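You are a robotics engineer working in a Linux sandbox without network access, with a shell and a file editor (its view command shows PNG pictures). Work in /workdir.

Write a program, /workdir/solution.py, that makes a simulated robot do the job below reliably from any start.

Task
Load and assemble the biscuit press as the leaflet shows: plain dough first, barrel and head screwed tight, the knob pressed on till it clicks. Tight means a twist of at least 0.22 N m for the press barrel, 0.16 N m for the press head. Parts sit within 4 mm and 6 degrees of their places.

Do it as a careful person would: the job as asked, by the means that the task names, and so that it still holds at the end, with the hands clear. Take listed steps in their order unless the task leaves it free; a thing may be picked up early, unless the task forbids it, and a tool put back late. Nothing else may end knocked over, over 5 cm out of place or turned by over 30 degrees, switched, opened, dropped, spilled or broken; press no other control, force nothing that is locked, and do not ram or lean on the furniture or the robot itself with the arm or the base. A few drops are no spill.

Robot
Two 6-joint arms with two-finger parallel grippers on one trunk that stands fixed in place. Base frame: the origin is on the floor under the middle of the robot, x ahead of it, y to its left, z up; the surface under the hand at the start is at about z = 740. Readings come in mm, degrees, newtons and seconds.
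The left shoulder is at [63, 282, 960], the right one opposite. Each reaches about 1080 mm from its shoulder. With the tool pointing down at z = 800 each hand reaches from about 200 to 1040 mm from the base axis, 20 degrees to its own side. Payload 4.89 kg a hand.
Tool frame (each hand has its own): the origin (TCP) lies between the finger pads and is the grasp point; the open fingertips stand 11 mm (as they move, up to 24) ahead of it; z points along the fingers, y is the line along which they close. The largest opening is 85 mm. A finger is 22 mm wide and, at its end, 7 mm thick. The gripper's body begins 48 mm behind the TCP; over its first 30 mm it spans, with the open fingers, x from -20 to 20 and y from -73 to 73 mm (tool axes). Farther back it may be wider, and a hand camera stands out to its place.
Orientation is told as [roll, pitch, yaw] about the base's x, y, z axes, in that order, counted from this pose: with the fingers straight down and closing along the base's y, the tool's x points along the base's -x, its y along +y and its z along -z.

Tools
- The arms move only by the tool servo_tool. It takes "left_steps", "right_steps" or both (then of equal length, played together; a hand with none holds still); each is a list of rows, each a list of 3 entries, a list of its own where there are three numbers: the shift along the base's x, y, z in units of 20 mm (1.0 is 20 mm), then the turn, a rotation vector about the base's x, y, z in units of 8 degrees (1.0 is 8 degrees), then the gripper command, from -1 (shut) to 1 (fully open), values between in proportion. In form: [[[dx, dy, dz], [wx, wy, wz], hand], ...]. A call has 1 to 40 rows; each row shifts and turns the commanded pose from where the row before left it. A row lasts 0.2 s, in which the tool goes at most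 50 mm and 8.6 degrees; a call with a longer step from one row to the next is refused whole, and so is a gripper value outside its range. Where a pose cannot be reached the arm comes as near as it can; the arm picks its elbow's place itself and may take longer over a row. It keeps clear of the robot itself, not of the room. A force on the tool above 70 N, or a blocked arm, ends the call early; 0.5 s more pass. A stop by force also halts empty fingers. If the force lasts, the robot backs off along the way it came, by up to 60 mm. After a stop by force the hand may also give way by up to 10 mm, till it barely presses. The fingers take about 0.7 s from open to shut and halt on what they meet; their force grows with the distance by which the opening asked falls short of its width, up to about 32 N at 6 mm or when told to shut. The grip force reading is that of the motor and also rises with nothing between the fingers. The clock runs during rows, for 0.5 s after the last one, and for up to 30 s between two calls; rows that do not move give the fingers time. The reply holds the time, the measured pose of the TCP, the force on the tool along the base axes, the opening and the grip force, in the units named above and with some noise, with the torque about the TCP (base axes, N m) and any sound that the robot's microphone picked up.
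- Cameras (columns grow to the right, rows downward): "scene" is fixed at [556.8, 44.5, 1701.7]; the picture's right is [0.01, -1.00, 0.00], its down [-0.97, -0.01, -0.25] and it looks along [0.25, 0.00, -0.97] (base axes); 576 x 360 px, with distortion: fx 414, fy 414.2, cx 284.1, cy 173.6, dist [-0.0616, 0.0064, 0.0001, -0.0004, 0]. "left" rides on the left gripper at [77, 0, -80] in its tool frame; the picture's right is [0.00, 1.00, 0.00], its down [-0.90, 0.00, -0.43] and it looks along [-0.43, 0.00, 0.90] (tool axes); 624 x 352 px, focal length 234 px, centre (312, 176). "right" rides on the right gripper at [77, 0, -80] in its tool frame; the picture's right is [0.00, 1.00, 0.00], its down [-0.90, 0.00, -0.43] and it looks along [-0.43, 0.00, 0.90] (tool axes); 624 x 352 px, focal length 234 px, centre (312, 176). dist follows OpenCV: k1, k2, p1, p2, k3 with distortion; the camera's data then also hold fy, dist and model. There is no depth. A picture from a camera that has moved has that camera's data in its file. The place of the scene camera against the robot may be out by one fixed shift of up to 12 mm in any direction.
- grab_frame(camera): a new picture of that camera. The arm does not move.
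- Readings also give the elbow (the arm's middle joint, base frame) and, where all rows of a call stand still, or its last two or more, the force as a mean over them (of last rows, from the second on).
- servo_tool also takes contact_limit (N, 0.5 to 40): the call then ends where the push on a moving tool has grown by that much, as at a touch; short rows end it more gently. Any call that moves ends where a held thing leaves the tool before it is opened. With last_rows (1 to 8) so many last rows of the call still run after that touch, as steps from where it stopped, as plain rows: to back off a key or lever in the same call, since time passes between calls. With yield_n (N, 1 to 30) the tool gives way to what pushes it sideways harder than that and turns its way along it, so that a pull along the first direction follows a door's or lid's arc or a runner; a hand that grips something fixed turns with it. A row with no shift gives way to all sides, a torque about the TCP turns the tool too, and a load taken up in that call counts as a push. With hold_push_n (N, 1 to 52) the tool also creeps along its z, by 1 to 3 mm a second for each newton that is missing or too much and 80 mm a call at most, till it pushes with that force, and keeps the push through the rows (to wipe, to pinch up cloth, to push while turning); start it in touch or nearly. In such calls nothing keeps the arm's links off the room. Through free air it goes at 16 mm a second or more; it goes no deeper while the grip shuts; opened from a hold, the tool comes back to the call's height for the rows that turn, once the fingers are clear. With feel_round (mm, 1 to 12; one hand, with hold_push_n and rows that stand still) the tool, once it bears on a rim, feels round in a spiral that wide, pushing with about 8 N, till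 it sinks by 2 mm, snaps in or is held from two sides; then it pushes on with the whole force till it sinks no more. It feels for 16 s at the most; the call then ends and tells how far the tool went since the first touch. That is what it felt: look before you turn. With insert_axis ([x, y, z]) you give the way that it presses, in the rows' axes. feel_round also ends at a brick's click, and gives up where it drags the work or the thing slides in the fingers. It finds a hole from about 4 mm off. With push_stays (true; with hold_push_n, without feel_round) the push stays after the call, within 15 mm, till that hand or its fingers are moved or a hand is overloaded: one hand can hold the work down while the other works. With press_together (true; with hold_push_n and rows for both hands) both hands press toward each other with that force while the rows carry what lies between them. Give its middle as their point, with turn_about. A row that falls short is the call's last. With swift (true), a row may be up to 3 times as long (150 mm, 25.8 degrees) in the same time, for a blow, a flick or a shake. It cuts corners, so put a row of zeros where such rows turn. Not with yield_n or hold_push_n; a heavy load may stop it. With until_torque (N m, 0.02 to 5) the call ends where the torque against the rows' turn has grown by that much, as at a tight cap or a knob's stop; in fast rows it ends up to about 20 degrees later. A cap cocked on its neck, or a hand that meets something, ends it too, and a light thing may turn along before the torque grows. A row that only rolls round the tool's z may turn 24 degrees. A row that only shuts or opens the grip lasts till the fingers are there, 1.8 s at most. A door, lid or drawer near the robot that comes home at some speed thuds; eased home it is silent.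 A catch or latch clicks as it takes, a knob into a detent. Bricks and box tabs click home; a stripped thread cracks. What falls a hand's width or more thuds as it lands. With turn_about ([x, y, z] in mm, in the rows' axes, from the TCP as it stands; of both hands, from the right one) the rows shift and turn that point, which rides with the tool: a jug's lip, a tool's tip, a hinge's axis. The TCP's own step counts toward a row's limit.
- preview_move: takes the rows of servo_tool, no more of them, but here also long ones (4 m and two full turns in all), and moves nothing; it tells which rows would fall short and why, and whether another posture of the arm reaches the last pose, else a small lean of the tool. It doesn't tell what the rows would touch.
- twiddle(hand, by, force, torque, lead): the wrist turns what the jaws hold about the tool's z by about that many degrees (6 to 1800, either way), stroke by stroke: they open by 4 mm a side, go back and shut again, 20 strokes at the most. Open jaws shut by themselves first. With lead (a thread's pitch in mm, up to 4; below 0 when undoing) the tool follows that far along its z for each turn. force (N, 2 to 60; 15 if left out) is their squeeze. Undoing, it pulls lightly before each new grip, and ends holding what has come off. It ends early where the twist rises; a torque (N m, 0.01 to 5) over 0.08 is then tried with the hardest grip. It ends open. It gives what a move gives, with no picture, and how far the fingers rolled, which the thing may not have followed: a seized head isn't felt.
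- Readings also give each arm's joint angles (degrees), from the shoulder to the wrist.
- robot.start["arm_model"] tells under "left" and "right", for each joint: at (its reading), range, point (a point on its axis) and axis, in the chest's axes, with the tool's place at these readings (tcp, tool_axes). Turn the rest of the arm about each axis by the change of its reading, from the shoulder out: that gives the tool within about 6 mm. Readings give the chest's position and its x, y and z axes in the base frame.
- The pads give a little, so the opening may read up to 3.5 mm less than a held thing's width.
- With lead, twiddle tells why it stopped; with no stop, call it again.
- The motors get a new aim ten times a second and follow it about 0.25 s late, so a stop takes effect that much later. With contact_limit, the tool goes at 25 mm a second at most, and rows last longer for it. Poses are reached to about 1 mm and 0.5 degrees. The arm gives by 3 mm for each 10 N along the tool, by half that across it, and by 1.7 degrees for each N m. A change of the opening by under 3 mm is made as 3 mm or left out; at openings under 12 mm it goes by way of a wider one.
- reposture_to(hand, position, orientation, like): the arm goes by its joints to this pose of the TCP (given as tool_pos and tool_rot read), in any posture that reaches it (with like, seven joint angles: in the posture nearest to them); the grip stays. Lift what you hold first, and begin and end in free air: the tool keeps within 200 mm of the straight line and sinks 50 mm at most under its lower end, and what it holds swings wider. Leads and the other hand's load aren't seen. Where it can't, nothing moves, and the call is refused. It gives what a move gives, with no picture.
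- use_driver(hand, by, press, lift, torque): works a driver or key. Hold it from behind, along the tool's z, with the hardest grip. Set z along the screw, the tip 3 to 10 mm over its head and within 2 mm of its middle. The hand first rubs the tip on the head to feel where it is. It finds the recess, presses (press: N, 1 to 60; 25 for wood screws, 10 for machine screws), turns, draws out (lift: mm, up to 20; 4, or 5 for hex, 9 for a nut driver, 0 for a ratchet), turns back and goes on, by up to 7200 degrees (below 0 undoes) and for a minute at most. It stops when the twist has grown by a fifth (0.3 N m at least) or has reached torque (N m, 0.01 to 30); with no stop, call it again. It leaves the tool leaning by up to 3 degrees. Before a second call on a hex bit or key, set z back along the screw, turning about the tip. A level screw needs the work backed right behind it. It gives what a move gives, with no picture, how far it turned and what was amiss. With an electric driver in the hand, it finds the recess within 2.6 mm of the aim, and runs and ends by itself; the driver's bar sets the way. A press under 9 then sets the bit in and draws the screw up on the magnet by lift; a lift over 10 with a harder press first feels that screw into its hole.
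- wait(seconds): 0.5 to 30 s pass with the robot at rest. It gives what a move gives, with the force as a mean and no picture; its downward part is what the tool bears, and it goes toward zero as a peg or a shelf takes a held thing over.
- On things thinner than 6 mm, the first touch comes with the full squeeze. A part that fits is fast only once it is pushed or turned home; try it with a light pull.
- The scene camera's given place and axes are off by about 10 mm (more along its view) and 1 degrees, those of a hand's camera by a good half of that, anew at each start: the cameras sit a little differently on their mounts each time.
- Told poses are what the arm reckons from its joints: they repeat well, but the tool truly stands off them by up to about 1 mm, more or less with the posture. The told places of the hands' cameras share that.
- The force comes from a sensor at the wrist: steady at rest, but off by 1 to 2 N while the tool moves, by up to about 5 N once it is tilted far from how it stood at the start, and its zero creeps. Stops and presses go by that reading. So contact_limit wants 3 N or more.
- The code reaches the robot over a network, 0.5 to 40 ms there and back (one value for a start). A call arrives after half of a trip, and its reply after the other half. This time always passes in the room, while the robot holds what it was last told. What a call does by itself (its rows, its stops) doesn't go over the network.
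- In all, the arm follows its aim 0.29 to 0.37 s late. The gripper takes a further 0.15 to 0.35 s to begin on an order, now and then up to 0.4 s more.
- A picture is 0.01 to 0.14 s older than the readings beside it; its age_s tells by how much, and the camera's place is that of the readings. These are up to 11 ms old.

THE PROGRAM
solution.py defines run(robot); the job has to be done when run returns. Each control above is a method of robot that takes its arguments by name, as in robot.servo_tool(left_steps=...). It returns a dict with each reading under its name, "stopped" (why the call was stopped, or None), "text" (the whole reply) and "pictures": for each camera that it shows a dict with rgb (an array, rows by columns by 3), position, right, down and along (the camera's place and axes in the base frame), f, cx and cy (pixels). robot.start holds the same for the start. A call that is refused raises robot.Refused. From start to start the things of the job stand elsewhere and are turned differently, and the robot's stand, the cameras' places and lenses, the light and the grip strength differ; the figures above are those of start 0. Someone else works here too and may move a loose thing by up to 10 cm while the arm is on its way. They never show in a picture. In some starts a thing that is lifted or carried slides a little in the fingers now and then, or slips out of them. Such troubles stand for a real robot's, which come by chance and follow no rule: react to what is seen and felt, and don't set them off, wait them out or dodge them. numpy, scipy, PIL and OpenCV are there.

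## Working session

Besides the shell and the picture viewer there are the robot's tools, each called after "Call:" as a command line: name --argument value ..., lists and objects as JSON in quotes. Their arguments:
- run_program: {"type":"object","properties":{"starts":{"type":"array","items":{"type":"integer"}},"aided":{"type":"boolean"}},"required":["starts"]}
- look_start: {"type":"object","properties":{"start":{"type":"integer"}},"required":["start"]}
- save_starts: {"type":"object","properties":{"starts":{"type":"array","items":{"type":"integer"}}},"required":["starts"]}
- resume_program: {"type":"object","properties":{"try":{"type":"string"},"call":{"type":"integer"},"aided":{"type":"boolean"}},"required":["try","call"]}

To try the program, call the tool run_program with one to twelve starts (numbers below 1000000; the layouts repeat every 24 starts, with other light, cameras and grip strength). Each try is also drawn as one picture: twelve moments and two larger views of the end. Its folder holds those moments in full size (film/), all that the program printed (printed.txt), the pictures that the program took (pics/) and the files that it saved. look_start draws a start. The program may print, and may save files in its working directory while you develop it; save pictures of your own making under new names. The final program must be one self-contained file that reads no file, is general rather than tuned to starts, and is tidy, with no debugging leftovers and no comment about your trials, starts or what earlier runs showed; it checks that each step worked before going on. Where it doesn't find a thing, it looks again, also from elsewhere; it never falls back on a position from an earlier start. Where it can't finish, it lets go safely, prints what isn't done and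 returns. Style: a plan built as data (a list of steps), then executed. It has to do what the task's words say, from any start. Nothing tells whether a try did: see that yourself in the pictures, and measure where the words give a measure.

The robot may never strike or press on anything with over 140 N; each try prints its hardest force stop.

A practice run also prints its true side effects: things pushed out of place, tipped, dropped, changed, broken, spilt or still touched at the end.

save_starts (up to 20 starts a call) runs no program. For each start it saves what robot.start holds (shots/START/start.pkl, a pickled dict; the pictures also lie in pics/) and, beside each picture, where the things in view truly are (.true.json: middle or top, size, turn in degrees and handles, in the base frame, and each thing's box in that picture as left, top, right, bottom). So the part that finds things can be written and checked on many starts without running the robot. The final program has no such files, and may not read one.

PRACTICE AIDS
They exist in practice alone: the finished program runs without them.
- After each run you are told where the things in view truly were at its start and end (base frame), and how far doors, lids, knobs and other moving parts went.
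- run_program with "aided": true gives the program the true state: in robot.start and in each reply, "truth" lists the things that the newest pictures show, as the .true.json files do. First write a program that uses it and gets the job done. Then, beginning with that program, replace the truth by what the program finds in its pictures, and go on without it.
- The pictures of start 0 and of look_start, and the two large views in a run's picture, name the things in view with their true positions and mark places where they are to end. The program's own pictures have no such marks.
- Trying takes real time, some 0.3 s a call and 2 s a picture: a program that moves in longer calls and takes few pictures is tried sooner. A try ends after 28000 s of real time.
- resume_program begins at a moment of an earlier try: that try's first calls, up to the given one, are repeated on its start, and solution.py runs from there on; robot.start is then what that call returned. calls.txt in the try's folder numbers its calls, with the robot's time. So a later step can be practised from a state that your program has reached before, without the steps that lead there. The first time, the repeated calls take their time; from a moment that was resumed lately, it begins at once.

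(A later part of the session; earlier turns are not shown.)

```bash
cd /workdir; cat dev/p4_finding.py
```

```text
# ------------------------------------------------------------------------------------- finding

# The shades of each colour: mean, then spread, of log brightness, redness and yellowness.
COLOURS = {
    "marble": [(-0.15, 0.0, 0.0, 0.35, 0.015, 0.015)],
    "green": [(-0.75, -0.15, 0.10, 0.45, 0.025, 0.02)],
    "copper": [(-1.3, 0.32, 0.17, 0.45, 0.10, 0.04), (-0.7, 0.23, 0.16, 0.3, 0.045, 0.022),
               (-0.2, 0.15, 0.14, 0.3, 0.05, 0.025)],
    "yellow": [(0.0, 0.025, 0.10, 0.25, 0.015, 0.02), (-0.55, 0.04, 0.14, 0.35, 0.02, 0.025)],
    "brown": [(-1.4, 0.18, 0.07, 0.45, 0.06, 0.025), (-2.3, 0.10, 0.04, 0.3, 0.05, 0.025)],
    "white": [(0.1, -0.01, 0.0, 0.2, 0.012, 0.012), (-0.6, -0.01, 0.015, 0.35, 0.02, 0.02)],
    "steel": [(-0.1, -0.01, 0.0, 0.35, 0.015, 0.015), (-0.8, -0.05, 0.04, 0.5, 0.05, 0.03),
              (-1.8, -0.15, 0.11, 0.45, 0.06, 0.04)],
    "black": [(-1.65, 0.0, 0.0, 0.5, 0.025, 0.025)],
    "tan": [(-0.5, 0.10, 0.125, 0.33, 0.022, 0.02)],
}
SEARCH_ORDER = ["foot", "holder", "head", "plain", "cocoa", "knob", "barrel", "disc", "rod", "piston"]
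IN_HOLDER = {"disc": (30.0, 40.0), "rod": (40.0, 6.0)}  # distance from its middle, height of the underside
TWO_ENDED = ("disc", "barrel", "plain", "cocoa")  # both ends look alike
TOP_GUESS = heading(-55) + 3 * UP  # until more is known, the end that points this way is taken for the top
GROOVE = 99.0  # its height on the rod
GOOD_MATCH, SURE_MATCH = 0.3, 0.6
MIRAGE = {"barrel": 0.1, "disc": 0.2, "rod": 0.33}  # what bare steel can gain from edges that are not its own
PROPPED = (70, 110, 155)  # tilts at which a thing may lie against another, or against the board's edge
LEANING = 27.0  # the tilt of a thing that stands half off the board
WORK_AREA = (195.0, 460.0)  # half its depth and width, around the board's middle
LEAFLET_FOOT, WALL = 168.0, 570.0  # ahead of and to the left of the board's middle
DOOR_LEVER = np.array([-350.0, 590.0, 280.0])  # from the board's middle


def find_board(pictures):
    """The board, roughly, from its green; None unless the pictures show all of it."""
    cell, origin = 4.0, np.array([200.0, -1000.0])
    seen = np.zeros((500, 300), np.uint8)
    ground = np.stack([*np.meshgrid(np.arange(300), np.arange(500)), np.zeros(seen.shape)], -1) * cell
    for picture in pictures:
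        red, green, blue = np.moveaxis(cv2.GaussianBlur(picture.rgb.astype(np.float32), (0, 0), 1.0), -1, 0)
        mask = ((green > 1.25 * red + 4) & (green > 1.08 * blue + 2)).astype(np.uint8)
        seen |= picture.sample(mask, picture.project(ground + at_height(origin, BOARD_TOP)))
    count, labels, stats, _ = cv2.connectedComponentsWithStats(cv2.morphologyEx(seen, cv2.MORPH_OPEN, np.ones((3, 3))))
    if count < 2:
        return None
    patch = np.argwhere(labels == 1 + stats[1:, cv2.CC_STAT_AREA].argmax())[:, ::-1] * cell + origin
    centre, size, angle = cv2.minAreaRect(patch.astype(np.float32))
    if norm(np.sort(size) - 2 * SHAPES["board"].stretch) > 60:
        return None
    return Thing("board", at_height(centre, TABLE_TOP), turn(((angle + 45) % 90 - 45) * UP))


def peaks(score, count, apart):
    score, found = score.copy(), []
    for _ in range(count):
        found.append(np.unravel_index(score.argmax(), score.shape))
        cv2.circle(score, (int(found[-1][1]), int(found[-1][0])), int(apart), -1e9, -1)
    return found


def groove_contrast(rod, height, pictures):
    """How sharply the rod's sheen changes at a height, as it does at the groove under its top."""
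    outward, changes = np.array([heading(angle) for angle in range(0, 360, 10)]), []
    for picture in pictures:
        facing = outward[outward @ unit(((picture.eye - rod.pos) @ rod.rot) * [1, 1, 0]) > 0.5]
        pixels = picture.project(rod.placed(rod.shape.radius * facing + np.multiply.outer((height - 2, height + 2), UP)[:, None]))
        changes += list(norm(np.subtract(*picture.sample(picture.tones, pixels)))[picture.sample(picture.open, pixels).all(0)])
    return np.sum(changes) / (len(changes) + 1)


def best_of(pairs, count):
    return [item for _, item in sorted(pairs, key=lambda pair: -pair[0])[:count]]


class Scene:
    """What is known of the things on the table, and how to find them in pictures."""

    def __init__(self, board):
        self.board = board
        self.things = {}
        self.former = {}  # where things were before they were looked for anew
        self.tops = dict.fromkeys(TWO_ENDED, TOP_GUESS)
        self.white = {}  # each camera's colour of the table top
        self.summit = None  # the middle of the top of the half-built press

    def floor(self, points, margin=-0.5):
        local = (points - self.board.pos) @ self.board.rot
        return np.where((np.abs(local[..., :2]) < self.board.shape.stretch + margin).all(-1), BOARD_TOP, TABLE_TOP)

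    def support(self, points):
        """The height of what a thing with these points rests on: the floor, or the holder if its middle is over that."""
        holder = self.things.get("holder")
        if holder is None:
            return self.floor(points)
        over = holder.distance(points.mean(-2, keepdims=True) * [1, 1, 0] + holder.middle[2] * UP) < 0
        return np.where(over, holder.pos[2] + holder.shape.height, self.floor(points))

    def gap(self, points, ignore, most):
        """Distance to the nearest thing, to the leaflet that leans behind the board, or to the wall and its door."""
        x, y, z = np.moveaxis((points - self.board.pos) @ self.board.rot, -1, 0)
        to_room = [0.8 * (LEAFLET_FOOT - x) + 0.6 * z, WALL - y, norm((points - self.board.pos - DOOR_LEVER) * [0.5, 1, 1]) - 80]
        gap = np.minimum(np.minimum.reduce(to_room), most)
        for thing in self.others(*ignore):
            (x0, y0, z0), reach = (thing.middle - self.board.pos) @ self.board.rot, thing.shape.extent + most
            near = (z < z0 + reach) & (np.abs(y - y0) < reach) & (np.abs(x - x0) < reach)
            skim = 1.3 * UP * (thing.name == "holder")  # fingertips may skim over its top for what lies there
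            gap[near] = np.minimum(gap[near], thing.distance(points[near] + skim))
        return gap

    def others(self, *names):
        return [thing for name, thing in self.things.items() if name not in names]

    def calibrate(self, pictures, hands):
        """Corrects the cameras' places by the board's edges and takes their white from the table top."""
        rough, fits = find_board(pictures) or self.board, []
        for ahead in (0, 8, -8):  # a fit can catch on the table's edge, which runs close beside the board's
            board = rough.copy()
            board.nudge(ahead * heading(0))
            for hand in hands:
                hand.lens_fix, hand.lens_trust = np.zeros(6), np.diag(1 / LENS_SPREAD)
            adjust([board], pictures, [], standing_at(TABLE_TOP), (14, 10, 7, 5, 3, 2), hands)
            fits.append((self.outline(board, pictures), board, [(hand.lens_fix, hand.lens_trust) for hand in hands]))
        _, self.board, lenses = max(fits, key=lambda fit: fit[0])
        for hand, lens in zip(hands, lenses):
            hand.lens_fix, hand.lens_trust = lens
        strip = self.board.placed(np.array([[x, y * side, 0.0] for x in range(-140, 141, 10)
                                            for y in range(315, 376, 10) for side in (-1, 1)]))
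        for hand in hands:
            views = [(picture, picture.project(strip)) for picture in pictures if picture.hand is hand]
            shades = [picture.sample(picture.rgb, pixels)[picture.sample(picture.open, pixels) > 0] for picture, pixels in views]
            self.white[hand.side] = np.median(np.vstack(shades), 0).astype(np.float32)

    def odds(self, picture, colour):
        """For each pixel, the log odds that it shows this colour and not the bare board or table."""
        if not picture.odds:
            rgb = cv2.GaussianBlur(picture.rgb.astype(np.float32), (0, 0), 0.8) / self.white[picture.hand.side]
            total = rgb.sum(-1) + 0.15
            looks = np.dstack([np.log(total / 3.15), -np.diff(rgb) / total[..., None]])
            chance = {name: sum((1 + (((looks - shade[:3]) / shade[3:]) ** 2).sum(-1) / 6) ** -4.5 / shade[3:].prod()
                                for shade in np.float32(shades)) / len(shades) for name, shades in COLOURS.items()}
            bare = (chance["green"] * picture.silhouette(self.board, 3)
                    + chance["marble"] * ~picture.silhouette(self.board, -3)
                    + 0.1 * (sum(chance.values()) - chance["steel"]) + 5)
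            chance["steel"] += chance["white"] + 0.3 * chance["black"] + 0.4 * bare  # it mirrors what is around it
            picture.odds = {name: np.log(np.minimum(value / bare, 10) + 0.1) * picture.open for name, value in chance.items()}
        return picture.odds[colour]

    def tinted(self, picture, points, hues):
        """Whether the points have a hue in this range, from red at 0 to yellow at 90, however dark they are."""
        rgb = picture.sample(picture.rgb, picture.project(points)).mean(0) / self.white[picture.hand.side]
        tint = -np.diff(rgb) / rgb.sum()
        return norm(tint) > 0.04 and hues[0] < azimuth(tint) < hues[1]

    def unexplained(self, picture, name):
        """The odds for a thing's colour, but nothing where another known thing is seen."""
        odds = self.odds(picture, SHAPES[name].colour).copy()
        for other in self.others(name, *["holder"] * (name in IN_HOLDER)):
            odds[picture.silhouette(other, 1)] = 0
        return odds

    def seat_in_holder(self, thing):
        """The height of the thing's own seat in the holder, if it is there."""
        holder = self.things.get("holder")
        if thing.name in IN_HOLDER and holder and thing.tilt < 20 and holder.distance(at_height(thing.pos, holder.middle[2])) < 0:
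            seat = holder.pos[2] + IN_HOLDER[thing.name][1]
            return seat if abs(thing.pos[2] - seat) < 3 else None
        return None

    def resting(self, thing):
        """The rule for a thing that rests on what is below it."""
        seat = self.seat_in_holder(thing)
        if seat is not None:
            rows, sides = standing_at(seat)(thing)
            weight = np.array([1, 0.03, 0.03] if thing.name == "rod" else [1, 1, 1])
            return rows * weight[:, None], sides * weight
        if self.summit is not None and norm(thing.pos - self.summit) < 15:
            return standing_at(thing.pos[2])(thing)[0][1:], 30 * swing(thing.axis, UP)[:2]
        points = thing.placed(thing.shape.rings).reshape(-1, 3)
        floor = self.support(points)
        rest = min(thing.shape.rest_tilts, key=lambda tilt: abs(tilt - thing.tilt))
        apart = lambda: self.gap(np.vstack([points, thing.placed(thing.shape.skin)]), [thing.name], 9).min() > 6
        settled = abs(rest - thing.tilt) < 7 or (floor.min() == floor.max() and apart())
        if settled and rest in (0, 180):
            level = swing(thing.axis, UP * np.sign(thing.axis[2]))[:2]
            return np.eye(6)[2:5] * 30, 30 * np.r_[floor.max() + thing.shape.height / 2 - thing.middle[2], level]
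        lowest = (points[:, 2] - floor).argmin()
        rows = [np.r_[UP, np.radians(np.cross(points[lowest] - thing.middle, UP))], np.r_[0, 0, 0, unit(np.cross(UP, thing.axis))]]
        weight = np.array([5.0, 2.0 * settled])
        return rows * weight[:, None], weight * [floor[lowest] - points[lowest, 2], rest - thing.tilt]

    def odds_on(self, thing, pictures):
        """The odds of the thing's colour at the points of it that are in view; zero where another covers it."""
        views = [(picture, picture.project(thing.placed(thing.shape.skin))) for picture in pictures]
        return np.concatenate([[]] + [picture.sample(self.unexplained(picture, thing.name), pixels)[picture.sample(picture.open, pixels) > 0]
                                      for picture, pixels in views])

    def colour_share(self, thing, picture):
        """How much of what the picture should show of a thing has its colour."""
        odds = picture.sample(self.odds(picture, thing.shape.colour), picture.project(thing.placed(thing.shape.skin)))
        return np.count_nonzero(odds > 0) / (np.count_nonzero(odds) + 1)

    def gone(self, thing, pictures):
        """Whether the pictures clearly show something else where the thing should be."""
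        odds = self.odds_on(thing, [picture for picture in pictures if norm(picture.eye - thing.middle) < 300])
        return np.count_nonzero(odds) > 70 and np.count_nonzero(odds > 0) < 0.12 * np.count_nonzero(odds)

    def outline(self, thing, pictures):
        """The share of a thing's edges that are where they are due."""
        found = [edges for picture in pictures for edges in [picture.edges(thing, [self.board, *self.others()], 2)] if edges]
        return sum(edges.support for edges in found) / (sum(edges.length.sum() for edges in found) + 20)

    def match(self, thing, pictures):
        """How well the pictures bear out a pose, by edges and by colour: about 1 at best."""
        odds = self.odds_on(thing, pictures)
        shown = np.count_nonzero(odds)
        return self.outline(thing, pictures) * (1 + 0.35 * odds.sum() / (shown + 20)) * min(1, 3 * shown / (len(odds) + 1))

    def fit(self, thing, pictures, reaches=(5, 3, 2, 1.5)):
        adjust([thing], pictures, [self.board, *self.others()], self.resting, reaches)
        if thing.axis @ self.tops.get(thing.name, STILL) < 0:
            thing.flip()
        return self.match(thing, pictures)

    def ground(self, cell):
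        """A grid over the part of the table where things may be."""
        x, y = np.meshgrid(*[np.arange(-half, half, cell) for half in WORK_AREA])
        return self.board.placed(np.stack([x, y, 0 * x], -1))

    def spots(self, name):
        """A grid of the places where a thing can stand wholly on the board."""
        spots = self.ground(12.0).reshape(-1, 3) + (BOARD_TOP - TABLE_TOP) * UP
        return spots[self.floor(spots, margin=-SHAPES[name].radius - 10) == BOARD_TOP]

    def room(self, name, spots):
        """The gap that a thing at these spots would leave to each of the others."""
        column = spots + np.multiply.outer((2, 20, 40), UP)[:, None]
        return {other.name: other.distance(column).min(0) - SHAPES[name].radius for other in self.others(name)}

    def leads(self, name, pictures):
        """The odds of a thing's colour as a function of points, and the (spot, tilt) pairs that are worth trying."""
        shape, odds = SHAPES[name], [self.unexplained(picture, name) for picture in pictures]
        colour_at = lambda points: sum(p.sample(image, p.project(points)) for p, image in zip(pictures, odds))
        ground = self.ground(3.0)
        ground[..., 2] = self.floor(ground) + min(shape.radius, shape.height / 2)
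        score = cv2.GaussianBlur(np.maximum(colour_at(ground), 0), (0, 0), min(shape.extent, 3 * shape.radius + norm(shape.stretch)) / 8)
        leads = []
        for spot in [ground[peak] for peak in peaks(score, 3, shape.extent / 2.5)]:
            propped = self.gap(spot[None], [name], 99)[0] < shape.extent or self.floor(spot, shape.extent) > self.floor(spot, -shape.extent)
            tilts = [0] if name == "holder" else [LEANING, *shape.rest_tilts, *PROPPED * int(propped)]
            leads += [(spot, tilt) for tilt in tilts if tilt <= 90 or name not in TWO_ENDED]
        return colour_at, leads

    def by_colour(self, name, pictures):
        """Likely poses: resting poses around the spots of the thing's colour, tuned to cover it."""
        shape, random, found = SHAPES[name], np.random.default_rng(0), []
        colour_at, leads = self.leads(name, pictures)
        for spot, tilt in leads:
            tries = np.c_[np.tile(spot[:2], (12, 1)), np.arange(12) * 30]
            for spread in (1, 0.6, 0.3, 0.15):
                tries = np.repeat(tries, 10, 0)
                tries += spread * random.normal(size=tries.shape) * [shape.extent / 3, shape.extent / 3, 25]
                rots = turn(tries[:, 2:] * UP) @ turn([0, tilt, 0])
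                points = (shape.skin - UP * shape.height / 2) @ rots.transpose(0, 2, 1) + (tries * [1, 1, 0])[:, None]
                height = (self.support(points) - points[..., 2]).max(1)
                merit = colour_at(points + height[:, None, None] * UP).mean(1)
                best = np.argsort(-merit)[:12]
                tries = tries[best]
            middle, rot = at_height(tries[0], height[best[0]]), rots[best[0]]
            found.append((merit[best[0]], Thing(name, middle - rot[:, 2] * shape.height / 2, rot)))
        return best_of(found, 5)

    def by_outline(self, name, pictures):
        """Likely poses by their edges: resting at the spots of the thing's colour, leaning off the board, or on the holder."""
        shape, (depth, width), found = SHAPES[name], self.board.shape.stretch, []
        shifts = np.array(list(product(np.arange(-24, 25, 3.0), np.arange(-24, 25, 3.0), [0])))
        tries = [(spot, tilt, yaw) for spot, tilt in self.leads(name, pictures)[1] for yaw in range(0, 360, 15 if tilt % 180 else 360)]
        for yaw, out, along in ((0, depth, width), (90, width, depth), (180, depth, width), (270, width, depth)):
            tries += [(self.board.placed(out * heading(yaw) + aside * heading(yaw + 90) + 20 * UP), LEANING, yaw)
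                      for aside in np.arange(-along, along + 40, 45)]
        if name in IN_HOLDER and "holder" in self.things:
            tries += [(self.things["holder"].placed(np.array([along, 0, 35])), tilt, yaw) for along in (-45, 0, 45)
                      for tilt in (0 if name == "disc" else 90, 16) for yaw in range(0, 360, 15 if tilt else 360)]
        for spot, tilt, yaw in tries:
            thing = Thing(name, STILL, self.board.rot @ turn(yaw * UP) @ turn([0, tilt, 0]))
            thing.nudge(spot - thing.middle)
            hull = thing.placed(shape.hull[::2]) + shifts[:, None]
            moves = shifts + (self.support(hull) - hull[..., 2]).max(1)[:, None] * UP
            showing = [picture for picture in pictures if picture.sample(picture.open, picture.project(spot[None]))[0]]
            nearest = sorted(showing, key=lambda picture: norm(picture.eye - spot))[:4]
            merit = sum((picture.sweep(thing, moves) for picture in nearest), np.zeros(len(moves)))
            thing.nudge(moves[merit.argmax()])
            found.append((merit.max(), thing))
        return best_of(found, 8)

    def by_rims(self, name, pictures, cell=1.5):
        """Likely upright poses, from round edges of the right size at the right heights."""
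        profile, ground, found = SHAPES[name].profile, self.ground(cell), []
        rims = profile[(profile[:, 1] > np.roll(profile[:, 1], 1)) & (profile[:, 0] > np.roll(profile[:, 0], -1))]
        offsets = np.mgrid[-33:34, -33:34][::-1].astype(np.float32) * cell
        distance = np.hypot(*offsets) + 1e-3
        for floor in (BOARD_TOP, TABLE_TOP):
            score = 0
            for radius, height in rims:
                tensor = 0
                for picture in pictures:
                    pixels = picture.project(ground + (floor - TABLE_TOP + height) * UP)
                    grain = picture.grain(picture.sample(picture.tones, pixels))
                    tensor = tensor + np.moveaxis(grain, -1, 0) * picture.sample(picture.open, pixels)
                ring = np.exp(-((distance - radius) / cell) ** 2)
                kernels = np.stack([offsets[0] ** 2 - offsets[1] ** 2, 2 * offsets[0] * offsets[1]]) * ring / distance ** 2
                score = score + sum(cv2.filter2D(part, -1, kernel) for part, kernel in zip(tensor, kernels)) / ring.sum()
            found += [Thing(name, at_height(ground[spot], floor)) for spot in peaks(score, 3, 15)]
        return found

    def raised(self, name, pictures):
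        """Likely poses off the board: in the holder, or on top of the press for a part that has slipped there."""
        if name in IN_HOLDER and "holder" in self.things:
            along, height = IN_HOLDER[name]
            return [Thing(name, self.things["holder"].placed(np.array([side * along, 0, height]))) for side in (-1, 1)]
        if name in ("barrel", "head", "knob") and self.summit is not None:
            return [Thing(name, self.summit - sunk * UP) for sunk in (2, 10)]
        return []

    def as_before(self, name, pictures):
        return [self.former[name].copy()] if name in self.former else []

    def forget(self, name):
        if name in self.things:
            self.former[name] = self.things.pop(name)

    def search(self, name, pictures, least):
        """Looks for a thing that is not among the known ones, and adds it if it matches at least so well."""
        solid, random = self.others(*["holder"] * (name in IN_HOLDER)), np.random.default_rng(0)
        best, best_match = None, 0.0

        def consider(thing):
            nonlocal best, best_match
            match = self.fit(thing, pictures) - MIRAGE.get(name, 0) * (name != "rod" or thing.tilt > 20)
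            if (match > best_match and (np.abs((thing.middle - self.board.pos) @ self.board.rot)[:2] < WORK_AREA).all()
                    and all(other.distance(thing.placed(thing.shape.skin)).min() > -3 for other in solid)):
                best, best_match = thing, match

        for source in (self.raised, self.by_colour, self.by_rims, self.by_outline, self.as_before):
            for thing in source(name, pictures):
                consider(thing)
            for _ in range(10):  # a fit can catch on a wrong edge nearby
                if 0.12 < best_match < 0.8:
                    thing = best.copy()
                    thing.nudge(random.normal(size=3) * [3.5, 3.5, 0], random.normal() * 7 * UP)
                    consider(thing)
            if best_match > SURE_MATCH:
                break
        if best_match > least:
            self.things[name] = best
            if name == "rod" and best.tilt > 20 and groove_contrast(best, GROOVE, pictures) < groove_contrast(best, best.shape.height - GROOVE, pictures):
                best.flip()
```

```bash
cd /workdir; cat dev/p5_crew.py
```

```text
# ------------------------------------------------------------------------------------ handling

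@dataclass(frozen=True)
class Grip:
    width: float  # of the part between the pads
    height: float  # of the pads' contact above the part's underside
    depth: float  # how far the fingertips reach past that contact

    @property
    def reach(self):
        """From the TCP to the part's underside, with the fingers along its axis."""
        return self.height - self.depth + tip_length(self.width)


@dataclass(frozen=True)
class Part:
    seat: float  # of its underside above the foot's underside
    lean: float  # how far the hand may lean while fitting it
    fitting: list  # the grips by which it can be fitted
    moving: list  # the grips by which it can be moved or stood up
    soft: bool = False  # it takes only a light grip
    slender: bool = False  # it does not stand by itself
    rocking: float = 0.0  # a tilt from which it falls back onto its underside


PARTS = {
    "foot": Part(0, 0, [], [Grip(64.4, 22, 3.5)], rocking=45),
    "disc": Part(16, 16, [Grip(49.2, 1, 5.5), Grip(49.2, 1, 0.5)], [Grip(49.2, 1, 5.5), Grip(49.2, 1, 0.5)], rocking=60),
    "barrel": Part(18, 0, [Grip(48.8, 86, 14)], [Grip(48.8, 86, 14), *(Grip(48.8, height, 8) for height in (52, 70, 34, 16))]),
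    "plain": Part(18, 24, [Grip(40.6, 26, 8)], [Grip(40.6, 26, 8)], soft=True),
    "cocoa": Part(53, 24, [Grip(40.6, 26, 8)], [Grip(40.6, 26, 8)], soft=True),
    "piston": Part(88, 16, [Grip(22, 21, 5)], [Grip(22, 21, 5), Grip(42, 5, 3)], rocking=45),
    "head": Part(109, 0, [Grip(59.6, 8, 5)], [Grip(59.6, 8, 5), Grip(59.6, 11, 3), Grip(22, 21, 3)], rocking=45),
    "rod": Part(100, 88, [Grip(10, 96, 11), Grip(10, 85, 3.5)], [Grip(10, 85, 3.5), Grip(10, 55, 3.5)], slender=True),
    "knob": Part(198, 0, [Grip(35.7, 14, 9)], [Grip(35.7, 14, 9), Grip(35.7, 14, 4)]),
}
TIPPING_GRIP = Grip(41.4, 22, 5)  # of a lying log; a little wide, since the pads touch it along a line
BALANCED_GRIP = Grip(41.4, 17.5, 5)  # the same at its middle, where it does not swivel when it is carried
HOVER = 70.0
CARRY = 42.0  # the height over the board at which a load is carried
SLIDE_EVIDENCE = 0.1  # how much better a new place in the fingers has to fit the picture
SHOVE_POSES = ((0, 0), (180, 0), (0, 30), (180, -30), (180, -55))  # yaw from the way of the push, and lean
ELBOW_ROOM = 12.0  # the least gap around a thing that is set down
CROWDING = 40.0  # the gap under which a neighbour can be in the way of a hand


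@dataclass
class Hold:
    """A way to hold a thing."""
    hand: Hand
    thing: Thing  # in the tool frame
    pos: np.ndarray  # of the tool as it takes the thing
    rot: np.ndarray
    width: float
    opening: float  # around the thing, before and after
    lean: float  # of the tool against the thing's axis
    cost: float
    sight: Thing = None  # where the camera saw it last

    @property
    def part(self):
        return PARTS[self.thing.name]

    @property
    def play(self):
        """How far the thing can slide before it falls out."""
        return tip_length(self.width) - self.thing.lowest

    def poses(self, underside, yaw, tilt=0.0):
        """Tool poses that put the middle of the thing's underside at a point."""
        rot = upright(yaw, tilt) @ turn(swing(self.thing.axis, -UP))
        return underside - rot @ self.thing.pos, rot


class Crew:
    """The two hands at work: looks around, moves clear of things, picks parts up and sets them down."""

    def __init__(self, robot):
        self.robot = robot
        self.hands = [Hand(robot, "left"), Hand(robot, "right")]
        self.scene = None
        self.site = None  # where the press is to be built
        self.fitted = []  # the parts that are in the foot
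        self.tried = []  # the holds begun so far; one that has failed is not the first choice again

    def other(self, hand):
        return self.hands[hand is self.hands[0]]

    def loose(self):
        return [name for name in SEARCH_ORDER if name not in self.fitted
                and not any(hand.hold and hand.hold.thing.name == name for hand in self.hands)]

    def seat(self, name):
        return self.known("foot").pos + PARTS[name].seat * UP

    def rim_height(self):
        """The height of the top of what is built so far."""
        return max(self.seat(name)[2] + SHAPES[name].height for name in ("foot", *self.fitted))

    def restack(self):
        """Puts the fitted parts where the foot is."""
        if self.fitted and "foot" in self.scene.things:
            self.scene.things.update({name: Thing(name, self.seat(name)) for name in self.fitted})
            self.scene.summit = at_height(self.seat("foot"), self.rim_height())

    # moving

    def clearance(self, hand, pos, rot, opening, load=None, ignore=(), en_route=False):
        """The least gap at each of a stack of poses, en route also to the other arm; below zero if out of reach."""
        points = hand_points(round(opening))
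        if load is not None:
            points = np.vstack([points, load.placed(load.shape.hull), load.placed(load.shape.skin)])
        pos = np.broadcast_to(pos, rot.shape[:-1])
        result = np.full(len(rot), -99.0)
        near = hand.kin.slack(pos, rot) > (-4 if en_route else 1)
        for chosen, radius in ((hand.kin.solve(pos[near], rot[near])[1], LINK_RADIUS),
                               (points @ rot[near].transpose(0, 2, 1) + pos[near, None], 0)):
            gap = np.minimum(self.scene.gap(chosen, ignore, radius + 30) - radius,
                             4 * (chosen[..., 2] - radius - self.scene.floor(chosen, margin=5)))
            if en_route:
                gap = np.minimum(gap, self.other(hand).distance(chosen) - radius)
            result[near] = np.minimum(result[near] if radius == 0 else 99, gap.min(-1))
        return result

    def way(self, hand, pos, rot):
        """The stops of a way to a pose that is clear of everything and climbs the least, or None."""
        load = hand.hold.thing if hand.hold else None
        opening = hand.opening if load else max(hand.opening, hand.asked)
        gaps = lambda poses: self.clearance(hand, *poses, opening, load, en_route=True)
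        ends = [(hand.pos, hand.rot), (pos, rot)]
        at_ends = gaps([np.array(values) for values in zip(*ends)]) - 2
        level = max(hand.pos[2], pos[2], 930 if load is None and norm((pos - hand.pos)[:2]) > 150 else 0)
        detours = sorted(product((0, 30, 60, 100, 150, 200), (0, 60, 130)), key=sum)
        detours += [(pos[2] - level, 0), *product((hand.pos[2] - level + 40, hand.pos[2] - level), (130, 220))]
        for wanted, (lift, pull) in product((18, 6, 2), detours):
            overhead = [(at_height(p - pull * unit(at_height(p - hand.kin.base, 0)), level + lift), r) for p, r in ends]
            stops = [ends[0], *overhead, ends[1]]
            legs = [hand.route(a, b) for a, b in zip(stops, stops[1:])]
            needed = np.minimum((at_ends[0], at_ends.min() if norm(pos - hand.pos) < 40 else wanted, at_ends[1]), wanted)
            if all(leg is not None and gaps(leg).min() >= margin for leg, margin in zip(legs, needed)):
                return [stop for stop, before in zip(stops[1:], stops) if norm(stop[0] - before[0]) > 0.5 or stop is overhead[1]]
        return None

    def travel(self, hand, pos, rot):
        stops = self.way(hand, pos, rot)
        if stops is None:
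            raise Trouble(f"the {hand.side} hand has no free way to {np.round(pos)}")
        for stop in stops:
            hand.go(*stop, stride=25 if hand.hold else 40)
        hand.check_hold()

    def carry(self, hand, pos, rot):
        """Takes a load to a pose, low and around other things for as much of the way as there is a lane."""
        def free(start, goal):
            leg = hand.route(start, goal)
            gap = lambda sag: self.clearance(hand, leg[0] - sag * UP, leg[1], hand.opening, hand.hold.thing, en_route=True)[1:].min()
            return leg is not None and gap(0) > 10 and gap(min(hand.hold.play, 22)) > 0

        stages = [at_height(pos + back * heading(angle), min(hand.pos[2], pos[2]))
                  for back in (80, 130, 190) for angle in range(0, 360, 30) if back < norm((pos - hand.pos)[:2]) - 20]
        for stage in sorted(stages, key=lambda stage: norm(stage - hand.pos) + 2 * norm(stage - pos)):
            if free((hand.pos, hand.rot), (stage, rot)) and free((at_height(stage, pos[2]), rot), (pos, rot)):
                hand.go(stage, rot)
                break
        self.travel(hand, pos, rot)

    def park(self, hand):
        middle = self.scene.board.pos[1]
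        pos = np.array([500.0, np.clip(hand.sign * 420.0, middle - 450, middle + 290), 1060.0])
        if norm(hand.pos - pos) > 10:
            self.travel(hand, pos, upright(0))

    # looking

    def views(self, hand, poses):
        self.park(self.other(hand))
        hand.asked = FULL_OPENING
        pictures = []
        for pos, rot in poses:
            pos = np.array(pos, float)
            if self.clearance(hand, pos, rot[None], FULL_OPENING)[0] > 20:
                self.travel(hand, pos, rot)
                pictures.append(hand.look())
        return pictures

    def overview(self):
        (x, y, _), pictures = self.scene.board.pos, []
        for hand in sorted(self.hands, key=lambda hand: -hand.pos[0]):
            side, over = hand.sign, (min(x - 40, 780), 0.7 * y + 110 * hand.sign)
            pictures += self.views(hand, [((x - 110, y + 150 * side, 1080), upright(0, 12)),
                                          ((*over, 1020), upright(90 * side)),
                                          ((*over, 1020), upright(-90 * side)),
                                          ((*over, 940), upright(-140 * side)),
                                          ((x - 80, y + 280 * side, 960), upright(0, 12))])
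        return pictures

    def find_the_board(self):
        pictures = [Picture(self.robot.start["pictures"][hand.side], hand) for hand in self.hands]
        for height, lean in ((1100, 10), (1160, 20), (None, None)):
            board = find_board(pictures)
            if board:
                self.scene = Scene(board)
                return
            for hand in self.hands if height else ():
                hand.go(np.array([620.0, 250.0 * hand.sign, height]), upright(0, lean))
                pictures.append(hand.look())
        raise Trouble("the board is not in sight")

    def survey(self):
        """Finds all loose things; the first time also the board and the cameras' true places."""
        if self.scene is None:
            self.find_the_board()
        scene, pictures = self.scene, self.overview()
        fresh = not scene.white
        if fresh:
            scene.calibrate(pictures, self.hands)
        self.search(self.loose(), pictures)
        if fresh:
            crisp = [thing for thing in scene.others() if thing.name in ("foot", "head", "piston", "disc", "barrel") and thing.tilt < 2]
            adjust([scene.board, *crisp], pictures, scene.others(), lambda thing: standing_at(round(thing.pos[2]))(thing),
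                   (3, 2, 1.5, 1.5), self.hands)
        for hand in self.hands:
            missing = [name for name in self.loose() if name not in scene.things]
            if missing:
                x, y, _ = scene.board.pos
                pictures += self.views(hand, [((x + ahead, y + aside * hand.sign, 925), upright(yaw * hand.sign, 15))
                                              for aside in (80, 230, 370) for ahead, yaw in ((-130, -30), (0, 30))])
                self.search(missing, pictures)

    def search(self, names, pictures):
        """Finds these things anew; those that are plain to see come first, so that no other is taken for them."""
        for name in [*names, *self.fitted * ("foot" in names)]:
            self.scene.forget(name)
        for least, name in product((SURE_MATCH, GOOD_MATCH)[len(names) == 1:], sorted(names, key=SEARCH_ORDER.index)):
            if name not in self.scene.things:
                self.scene.search(name, pictures, GOOD_MATCH if name in ("foot", "holder") else least)
                self.restack()

    def known(self, name):
        if name not in self.scene.things:
            raise Trouble(f"the {name} is not in sight")
        return self.scene.things[name]

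    def viewpoints(self, hand, thing):
        """Two close, slanting views of a thing from different sides."""
        yaw, lean, back = np.array(list(product(range(-165, 180, 15), (10, 30), (0, 45, 90)))).T
        rot = upright(yaw, lean)
        sight = rot @ hand.lens_axes[2]
        eye = thing.middle - (140 + back[:, None] + thing.shape.extent) * sight
        pos, skin = eye - rot @ LENS_PLACE, thing.placed(thing.shape.skin[::4])
        usable = np.flatnonzero(self.clearance(hand, pos, rot, FULL_OPENING) > 22)
        if not len(usable):
            return []
        hidden = np.array([sum(other.hides(skin, eye[k], 0).mean() for other in self.scene.others(thing.name)) for k in usable])
        merit = (0.6 * lean - 0.08 * np.abs(yaw) - 0.6 * back)[usable] - 60 * hidden
        apart = np.degrees(np.arccos(np.clip(sight[usable] @ sight[usable].T, -1, 1)))
        pairs = merit + merit[:, None] + np.minimum(apart, 80)
        return [(pos[k], rot[k]) for k in usable[list(np.unravel_index(pairs.argmax(), pairs.shape))]]

    def close_views(self, thing):
        for hand in sorted(self.hands, key=lambda hand: norm(thing.pos - hand.kin.base) + 0.1 * norm(thing.pos - hand.pos)):
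            poses = self.viewpoints(hand, thing)
            if poses:
                return self.views(hand, poses)
        raise Trouble(f"no camera gets near the {thing.name}")

    def inspect(self, name):
        """Looks closely at a thing, and at the whole table again if it or a neighbour has been moved."""
        scene, pictures = self.scene, self.close_views(self.known(name))
        self.search([name], pictures)
        if name not in scene.things or any(scene.gone(other, pictures) for other in scene.others(name, *self.fitted)):
            self.survey()
            self.search([name], self.close_views(self.known(name)))
        return self.known(name)

    # picking up and setting down

    def holds(self, thing, grips, leans):
        """All ways to take a thing that are within reach and clear of its neighbours, best first."""
        yaw, lean = np.array(list(product(azimuth(thing.axis) * (thing.tilt > 3) + np.arange(0, 360, 15), leans))).T
        rot = turn(swing(UP, thing.axis)) @ upright(yaw, lean)
        slant = np.degrees(np.arccos(np.clip(-rot[:, 2, 2], -1, 1)))
        usable = (slant < 66) & (np.abs(rot[:, 2, 1]) < 0.13)
        if PARTS[thing.name].soft:
            usable &= np.abs(lean) >= 15  # square fingertips would land on it, slanting ones slide past
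        rot, slant, lean, found = rot[usable], slant[usable], lean[usable], []
        for hand, (rank, grip) in product(self.hands, enumerate(grips)):
< truncated lines 290-296 >
...ance(hand_points(round(opening)) @ rot[trying].transpose(0, 2, 1) + above[..., None, :]).min((0, 2), initial=9)
                for k, room in zip(trying[(gap > 1.5) & (own > 1)], gap[(gap > 1.5) & (own > 1)]):
                    best[k] &= room < 4
                    repeats = sum(norm(old.pos - pos[k]) < 25 and norm(turn_vector(old.rot @ rot[k].T)) < 25 for old in self.tried)
                    cost = (max(slant[k], abs(lean[k])) + 4 * max(0, 9 - room) + 2 * (8 - play) + 2 * rank + 10 * repeats
                            + 0.02 * norm(hand.pos - pos[k]) + 0.02 * norm(turn_vector(rot[k] @ FINGERS_DOWN)))
                    found.append(Hold(hand, thing.seen_from(pos[k], rot[k]), pos[k], rot[k], grip.width, opening, lean[k], cost))
        return sorted(found, key=lambda hold: hold.cost)

    def approach(self, hand, pos, rot, opening):
        """Brings an empty hand over a pose, if it has a free way there."""
        self.park(self.other(hand))
        hand.asked = opening
        if self.way(hand, pos + HOVER * UP, rot) is None:
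            return False
        self.travel(hand, pos + HOVER * UP, rot)
        return True

    def grasp(self, hold):
        """Takes a thing with the hand that hovers over it."""
        hand, scene = hold.hand, self.scene
        thing = scene.things[hold.thing.name]
        self.tried.append(hold)
        picture, before = hand.look(), thing.pos.copy()
        adjust([thing], [picture], [scene.board, *scene.others()], only_shifted, (4, 2, 1.5))
        if norm(thing.pos - before) > 4 or scene.match(thing, [picture]) < GOOD_MATCH:
            raise Trouble(f"the {thing.name} is no longer where it was seen")
        pos = hold.pos + thing.pos - before
        hand.go(pos + 36 * UP, hold.rot)
        if hold.part.soft:
            hand.slip_over(pos, hold.width)
        elif hold.play < 2:
            hand.reach_for(thing.name, pos, hold.rot)
            hand.pinch_off(hold.width)
        else:
            hand.reach_for(thing.name, pos, hold.rot)
            hand.grip(0)
        held = hold.thing = hold.thing.carried(pos, hold.rot).seen_from(hand.pos, hand.rot)
        held.nudge(held.middle * [0, -1, 0], swing(held.axis, held.axis * [1, 0, 1]))  # the pads square it up
        hand.hold = hold
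        del scene.things[thing.name]
        hand.check_hold()
        hold.sight = held.copy() if hold.part.slender else self.sight_of_load(hand.look(), held)

    def pick(self, hold):
        hand, stride = hold.hand, 2 if hold.play < 2 else 10
        self.grasp(hold)
        hand.go(hand.pos + max(BOARD_TOP + CARRY - hand.load.lowest, 20) * UP, hold.rot, stride)
        self.follow_load(hand, hand.look())

    def sight_of_load(self, picture, near):
        """Where a picture shows a held thing that is near this place; both in the tool frame."""
        expected = near.carried(picture.tool_pos, picture.tool_rot)
        frame = np.kron(np.eye(2), picture.tool_rot.T) / np.array([2, 0.3, 4, 0.3, 4, 0.3])[:, None]
        between_pads = lambda thing: (frame, frame @ np.r_[expected.middle - thing.middle, swing(thing.axis, expected.axis)])
        thing = expected.copy()
        adjust([thing], [picture], [], between_pads, (8, 5, 3, 2, 1.5))
        return thing.seen_from(picture.tool_pos, picture.tool_rot)

    def follow_load(self, hand, picture):
        """Checks that the held thing is still there, and keeps track of it if it has slid in the fingers."""
        hand.check_hold()
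        hold, sights = hand.hold, []
        if hold.part.soft and self.scene.colour_share(hand.load, picture) < 0.5:
            hand.lose_hold()
        if hold.part.slender and abs(hold.lean) > 45:  # across the fingers, its outline does not tell its distance
            return
        shown = lambda sight: self.scene.outline(sight.carried(picture.tool_pos, picture.tool_rot), [picture])
        for slid in np.arange(0, hold.play, 4):
            near = hold.sight.copy()
            near.nudge(slid * unit(-hand.rot[2] * [1, 0, 1]))
            sight = self.sight_of_load(picture, near)
            sights.append((shown(sight) - 0.002 * slid, sight))
        merit, now = max(sights, key=lambda pair: pair[0])
        if merit > shown(hold.sight) + SLIDE_EVIDENCE:
            hold.thing.nudge(now.middle - hold.sight.middle, swing(hold.sight.axis, now.axis))
            hold.sight = now

    def release(self, hand, opening=None):
        hold, hand.hold = hand.hold, None
        hand.grip(opening or hold.opening)

    def put_off(self, hand):
        """Leaves the held thing on the board as it is, and lifts the hand off it."""
        load = self.scene.things[hand.hold.thing.name] = hand.load
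        if load.name in TWO_ENDED:
            self.scene.tops[load.name] = load.axis + 0.3 * UP
        self.release(hand)
        hand.go(hand.pos + HOVER * UP, hand.rot, stride=15)

    def places(self, hold, spots, tilt):
        """The best tool pose that sets a held thing down at one of these spots, or None."""
        hand, load = hold.hand, hold.thing
        yaw, sign = np.array(list(product(range(-180, 180, 15), (-1, 1) if tilt else (1,)))).T
        pos, rot = hold.poses(STILL, yaw, sign * tilt)
        hull = load.placed(load.shape.hull)
        overhang = max(tip_length(hold.width) + 1.5 - hull[:, 2].max(), 0)  # of the fingertips, past a thin thing
        pos = -(rot @ load.middle) * [1, 1, 0] + (overhang - (hull @ rot[:, 2].T).min(0))[:, None] * UP
        for spot in spots:
            gap = np.min([self.clearance(hand, spot + pos + height * UP, rot, opening, carried, [load.name])
                          for height, opening, carried in ((0, hold.width, None), (0, hold.opening, None), (5, hold.width, load),
                                                           (HOVER / 2, hold.opening, load), (HOVER, hold.opening, load))], 0)
            if gap.max() > 3:
                toward_arm = rot @ load.axis @ unit((hand.kin.base - spot) * [1, 1, 0])
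                best = np.argmax(np.minimum(gap, 12) - 99 * (gap <= 3) + 10 * toward_arm - 0.01 * norm(turn_vector(rot @ hold.rot.T)))
                return spot + pos[best], rot[best]
        return None

    def set_down(self, hand, spots, tilt=0.0):
        """Sets the held thing down at this tilt, or at another if it has shifted too far in the fingers for that."""
        name = hand.hold.thing.name
        for looked in (False, True):
            tilts = (tilt, tilt + 12, 180 - hand.hold.thing.tilt, 90)
            place = next(filter(None, (self.places(hand.hold, spots, tilt) for tilt in tilts)), None)
            if place is None:
                raise Trouble(f"there is no free place for the {name}")
            pos, rot = place
            self.carry(hand, at_height(pos, max(pos[2] + 40, hand.pos[2] - 25)), rot)
            if not looked:
                self.follow_load(hand, hand.look())
        hand.feel((pos[2] + 8 - hand.pos[2]) * UP, limit=4, stride=4)
        hand.feel((pos[2] - (1 if hand.hold.part.soft else 5) - hand.pos[2]) * UP, limit=3)
        self.put_off(hand)

    def handy_spots(self, hands, name):
        """Roomy places on the board near these hands and away from the press, the best first."""
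        spots = self.scene.spots(name)
        room = np.min([np.full(len(spots), 50), *self.scene.room(name, spots).values()], 0)
        wish = np.array([self.scene.board.pos[0] - 90, 170 * np.mean([hand.sign for hand in hands]), BOARD_TOP])
        crowding = 0 if self.site is None else np.maximum(140 - norm(spots - self.site), 0)
        strain = sum(5 * np.maximum(15 - hand.kin.slack_over(spots, 940), 0) for hand in hands)
        order = np.argsort(0.15 * norm(spots - wish) + crowding + strain - room)
        return spots[order[room[order] > ELBOW_ROOM]][:240:12]

    def move(self, thing, spots=None, takers=()):
        """Stands a thing up at a place handy also for the takers, or lays it there with its top toward the arm, if it can."""
        part = PARTS[thing.name]
        limp = part.soft and thing.tilt > 45
        holds = self.holds(thing, [BALANCED_GRIP] if limp else part.moving, np.arange(-135, 136, 15))
        for tilt in [90] if part.slender or limp else sorted({0, part.rocking, 90 * (thing.tilt > 45)}):
            for hold in [hold for hold in holds if abs(hold.lean) - tilt < 66][:30]:
                choice = self.handy_spots({hold.hand, *takers}, thing.name) if spots is None else spots
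                if self.places(hold, choice, tilt) and self.approach(hold.hand, hold.pos, hold.rot, hold.opening):
                    self.pick(hold)
                    self.set_down(hold.hand, choice, tilt)
                    return True
        return False

    def tippings(self, thing):
        """The ways to tip a lying log over a rim until it stands or falls onto that end: (merit, (hold, positions, rots))."""
        scene, reverse = self.scene, thing.copy()
        reverse.flip()
        for log in (log for log in (thing, reverse) if log.tilt < 100):
            spin = swing(log.axis, UP)
            rim = log.pos - log.shape.radius * np.cross(unit(spin), log.axis)
            turns = turn(np.linspace(STILL, spin, 13))
            body = rim + (log.placed(log.shape.hull) - rim) @ turns.transpose(0, 2, 1)
            floors = scene.floor(body[-1].mean(0), margin=-8), scene.floor(body[-1], margin=-2).max()
            if (floors != scene.floor(rim)).any() or scene.gap(body[3:], [log.name], 9).min() < 0:
                continue
            for hold, steps in product(self.holds(log, [TIPPING_GRIP], np.arange(-75, 76, 15)), (13, 10)):
                pos, rot = rim + turns[:steps] @ (hold.pos - rim), turns[:steps] @ hold.rot
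                away = pos[-1] + np.array([0, 0.2, 0.5, 1])[:, None] * HOVER * UP
                gap = min(self.clearance(hold.hand, pos, rot, hold.width, ignore=[log.name]).min(),
                          self.clearance(hold.hand, away, rot[[-1] * 4], hold.opening, ignore=[log.name]).min())
                if gap > 2:
                    yield 3 * min(gap, 9) + 8 * steps - hold.cost, (hold, pos, rot)

    def tip_up(self, thing):
        """Stands a lying log up where it is, if it can; carried on its side it would swivel out of the light grip."""
        for hold, positions, rots in best_of(self.tippings(thing), 20):
            hand = hold.hand
            if (self.approach(hand, hold.pos, hold.rot, hold.opening)
                    and self.clearance(hand, positions + HOVER * UP, rots, hold.opening, en_route=True).min() > 10):
                self.grasp(hold)
                for pos, rot in zip(positions + hand.pos - positions[0], rots):
                    hand.go(pos, rot)
                self.put_off(hand)
                return True
        return False

    def relocate(self, thing, spots=None, takers=()):
        """Moves a thing; if no hand gets at it, moves a part that crowds it instead, or else pushes it into the open."""
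        if (PARTS[thing.name].soft and thing.tilt > 45 and self.tip_up(thing)) or self.move(thing, spots, takers):
            return
        gaps = {other.name: other.distance(thing.placed(thing.shape.hull)).min() for other in self.scene.others(thing.name, "foot", "holder")
                if other.name in self.loose() and self.scene.seat_in_holder(other) is None}
        if not any(self.move(self.inspect(name)) for name in sorted(gaps, key=gaps.get) if gaps[name] < CROWDING):
            self.shove(thing)

    def shoves(self, thing):
        """The ways to push a thing clear of its neighbours: (merit, (hand, start, rot, shift))."""
        scene, skin = self.scene, thing.placed(np.vstack([thing.shape.hull, thing.shape.skin]))
        low = skin[:, 2].min()
        for angle, length in product(range(0, 360, 15), (25, 50)):
            way = heading(angle)
            track = np.linspace(0, length, 6)[:, None] * way
            room = scene.gap(skin + track[:, None], [thing.name], 40).min(1)
            falls = low > BOARD_TOP + 3 or (scene.floor(skin + track[-1]) < scene.floor(skin)).mean() > 0.1
            if falls or room.min() < min(room[0], 3) - 1.5:
                continue
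            behind = thing.middle - way * (((thing.middle - skin) @ way).max() + 16)
            for hand, (spin, lean), share in product(self.hands, SHOVE_POSES, (0.2, 0.45, 0.7)):
                rot = upright(angle + spin, lean)
                start = at_height(behind, low + max(share * np.ptp(skin[:, 2]), 0.8)) - rot[:, 2] * tip_length(0)
                poses = start + np.vstack([track, HOVER / 2 * UP, HOVER * UP])
                gap = self.clearance(hand, poses, np.array([rot] * len(poses)), 0, ignore=[thing.name]).min()
                if gap > 3:
                    yield room[-1] + 0.1 * (length - abs(lean)) + min(gap, 10) - 5 * share, (hand, start, rot, track[-1] + 5 * way)

    def shove(self, thing):
        """Pushes a thing that no hand can take into the open, with the shut fingers."""
        for hand, start, rot, shift in best_of(self.shoves(thing), 20):
            if self.approach(hand, start, rot, 0):
                if hand.feel(-HOVER * UP, limit=4, stride=4) < 2.5:
                    hand.feel(shift, limit=6, stride=3)
                    thing.nudge((hand.pos - start) * [0.9, 0.9, 0])
                hand.go(hand.pos - 4 * unit(shift) + HOVER * UP, rot, stride=15)
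                return
        raise Trouble(f"there is no way to take the {thing.name}")

    def pose_at_press(self, hold, rise):
        """A tool pose that has the held thing upright, so high over its seat, or None."""
        name = hold.thing.name
        pos, rot = hold.poses(self.seat(name), np.arange(-180, 180, 15))
        heights = (rise, rise + 15)
        gap = np.min([self.clearance(hold.hand, pos + h * UP, rot, hold.opening, ignore=[name, "foot", *self.fitted]) for h in heights], 0)
        slack = np.min([hold.hand.kin.slack(pos + h * UP, rot) for h in heights], 0)
        best = np.argmax(np.minimum(gap, 25) + np.minimum(slack, 15) - 0.02 * norm(turn_vector(rot @ hold.rot.T)))
        return (pos[best] + rise * UP, rot[best]) if gap[best] > 5 else None

    def fetch(self, name, rise, takers=()):
        """Picks a part up the way that it is fitted, with one of the takers if any are named; may first stand it up."""
        part = PARTS[name]
        for _ in range(6):
            thing = self.inspect(name)
            if thing.tilt < 5 or part.slender:
                holds = self.holds(thing, part.fitting, np.arange(-part.lean, part.lean + 1, 8))
                for hold in [hold for hold in holds if hold.hand in (takers or self.hands)][:30]:
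                    if self.pose_at_press(hold, rise) and self.approach(hold.hand, hold.pos, hold.rot, hold.opening):
                        self.pick(hold)
                        return hold.hand
            self.relocate(thing, takers=takers if thing.tilt < 5 else ())
        raise Trouble(f"the {name} does not stay upright")
```

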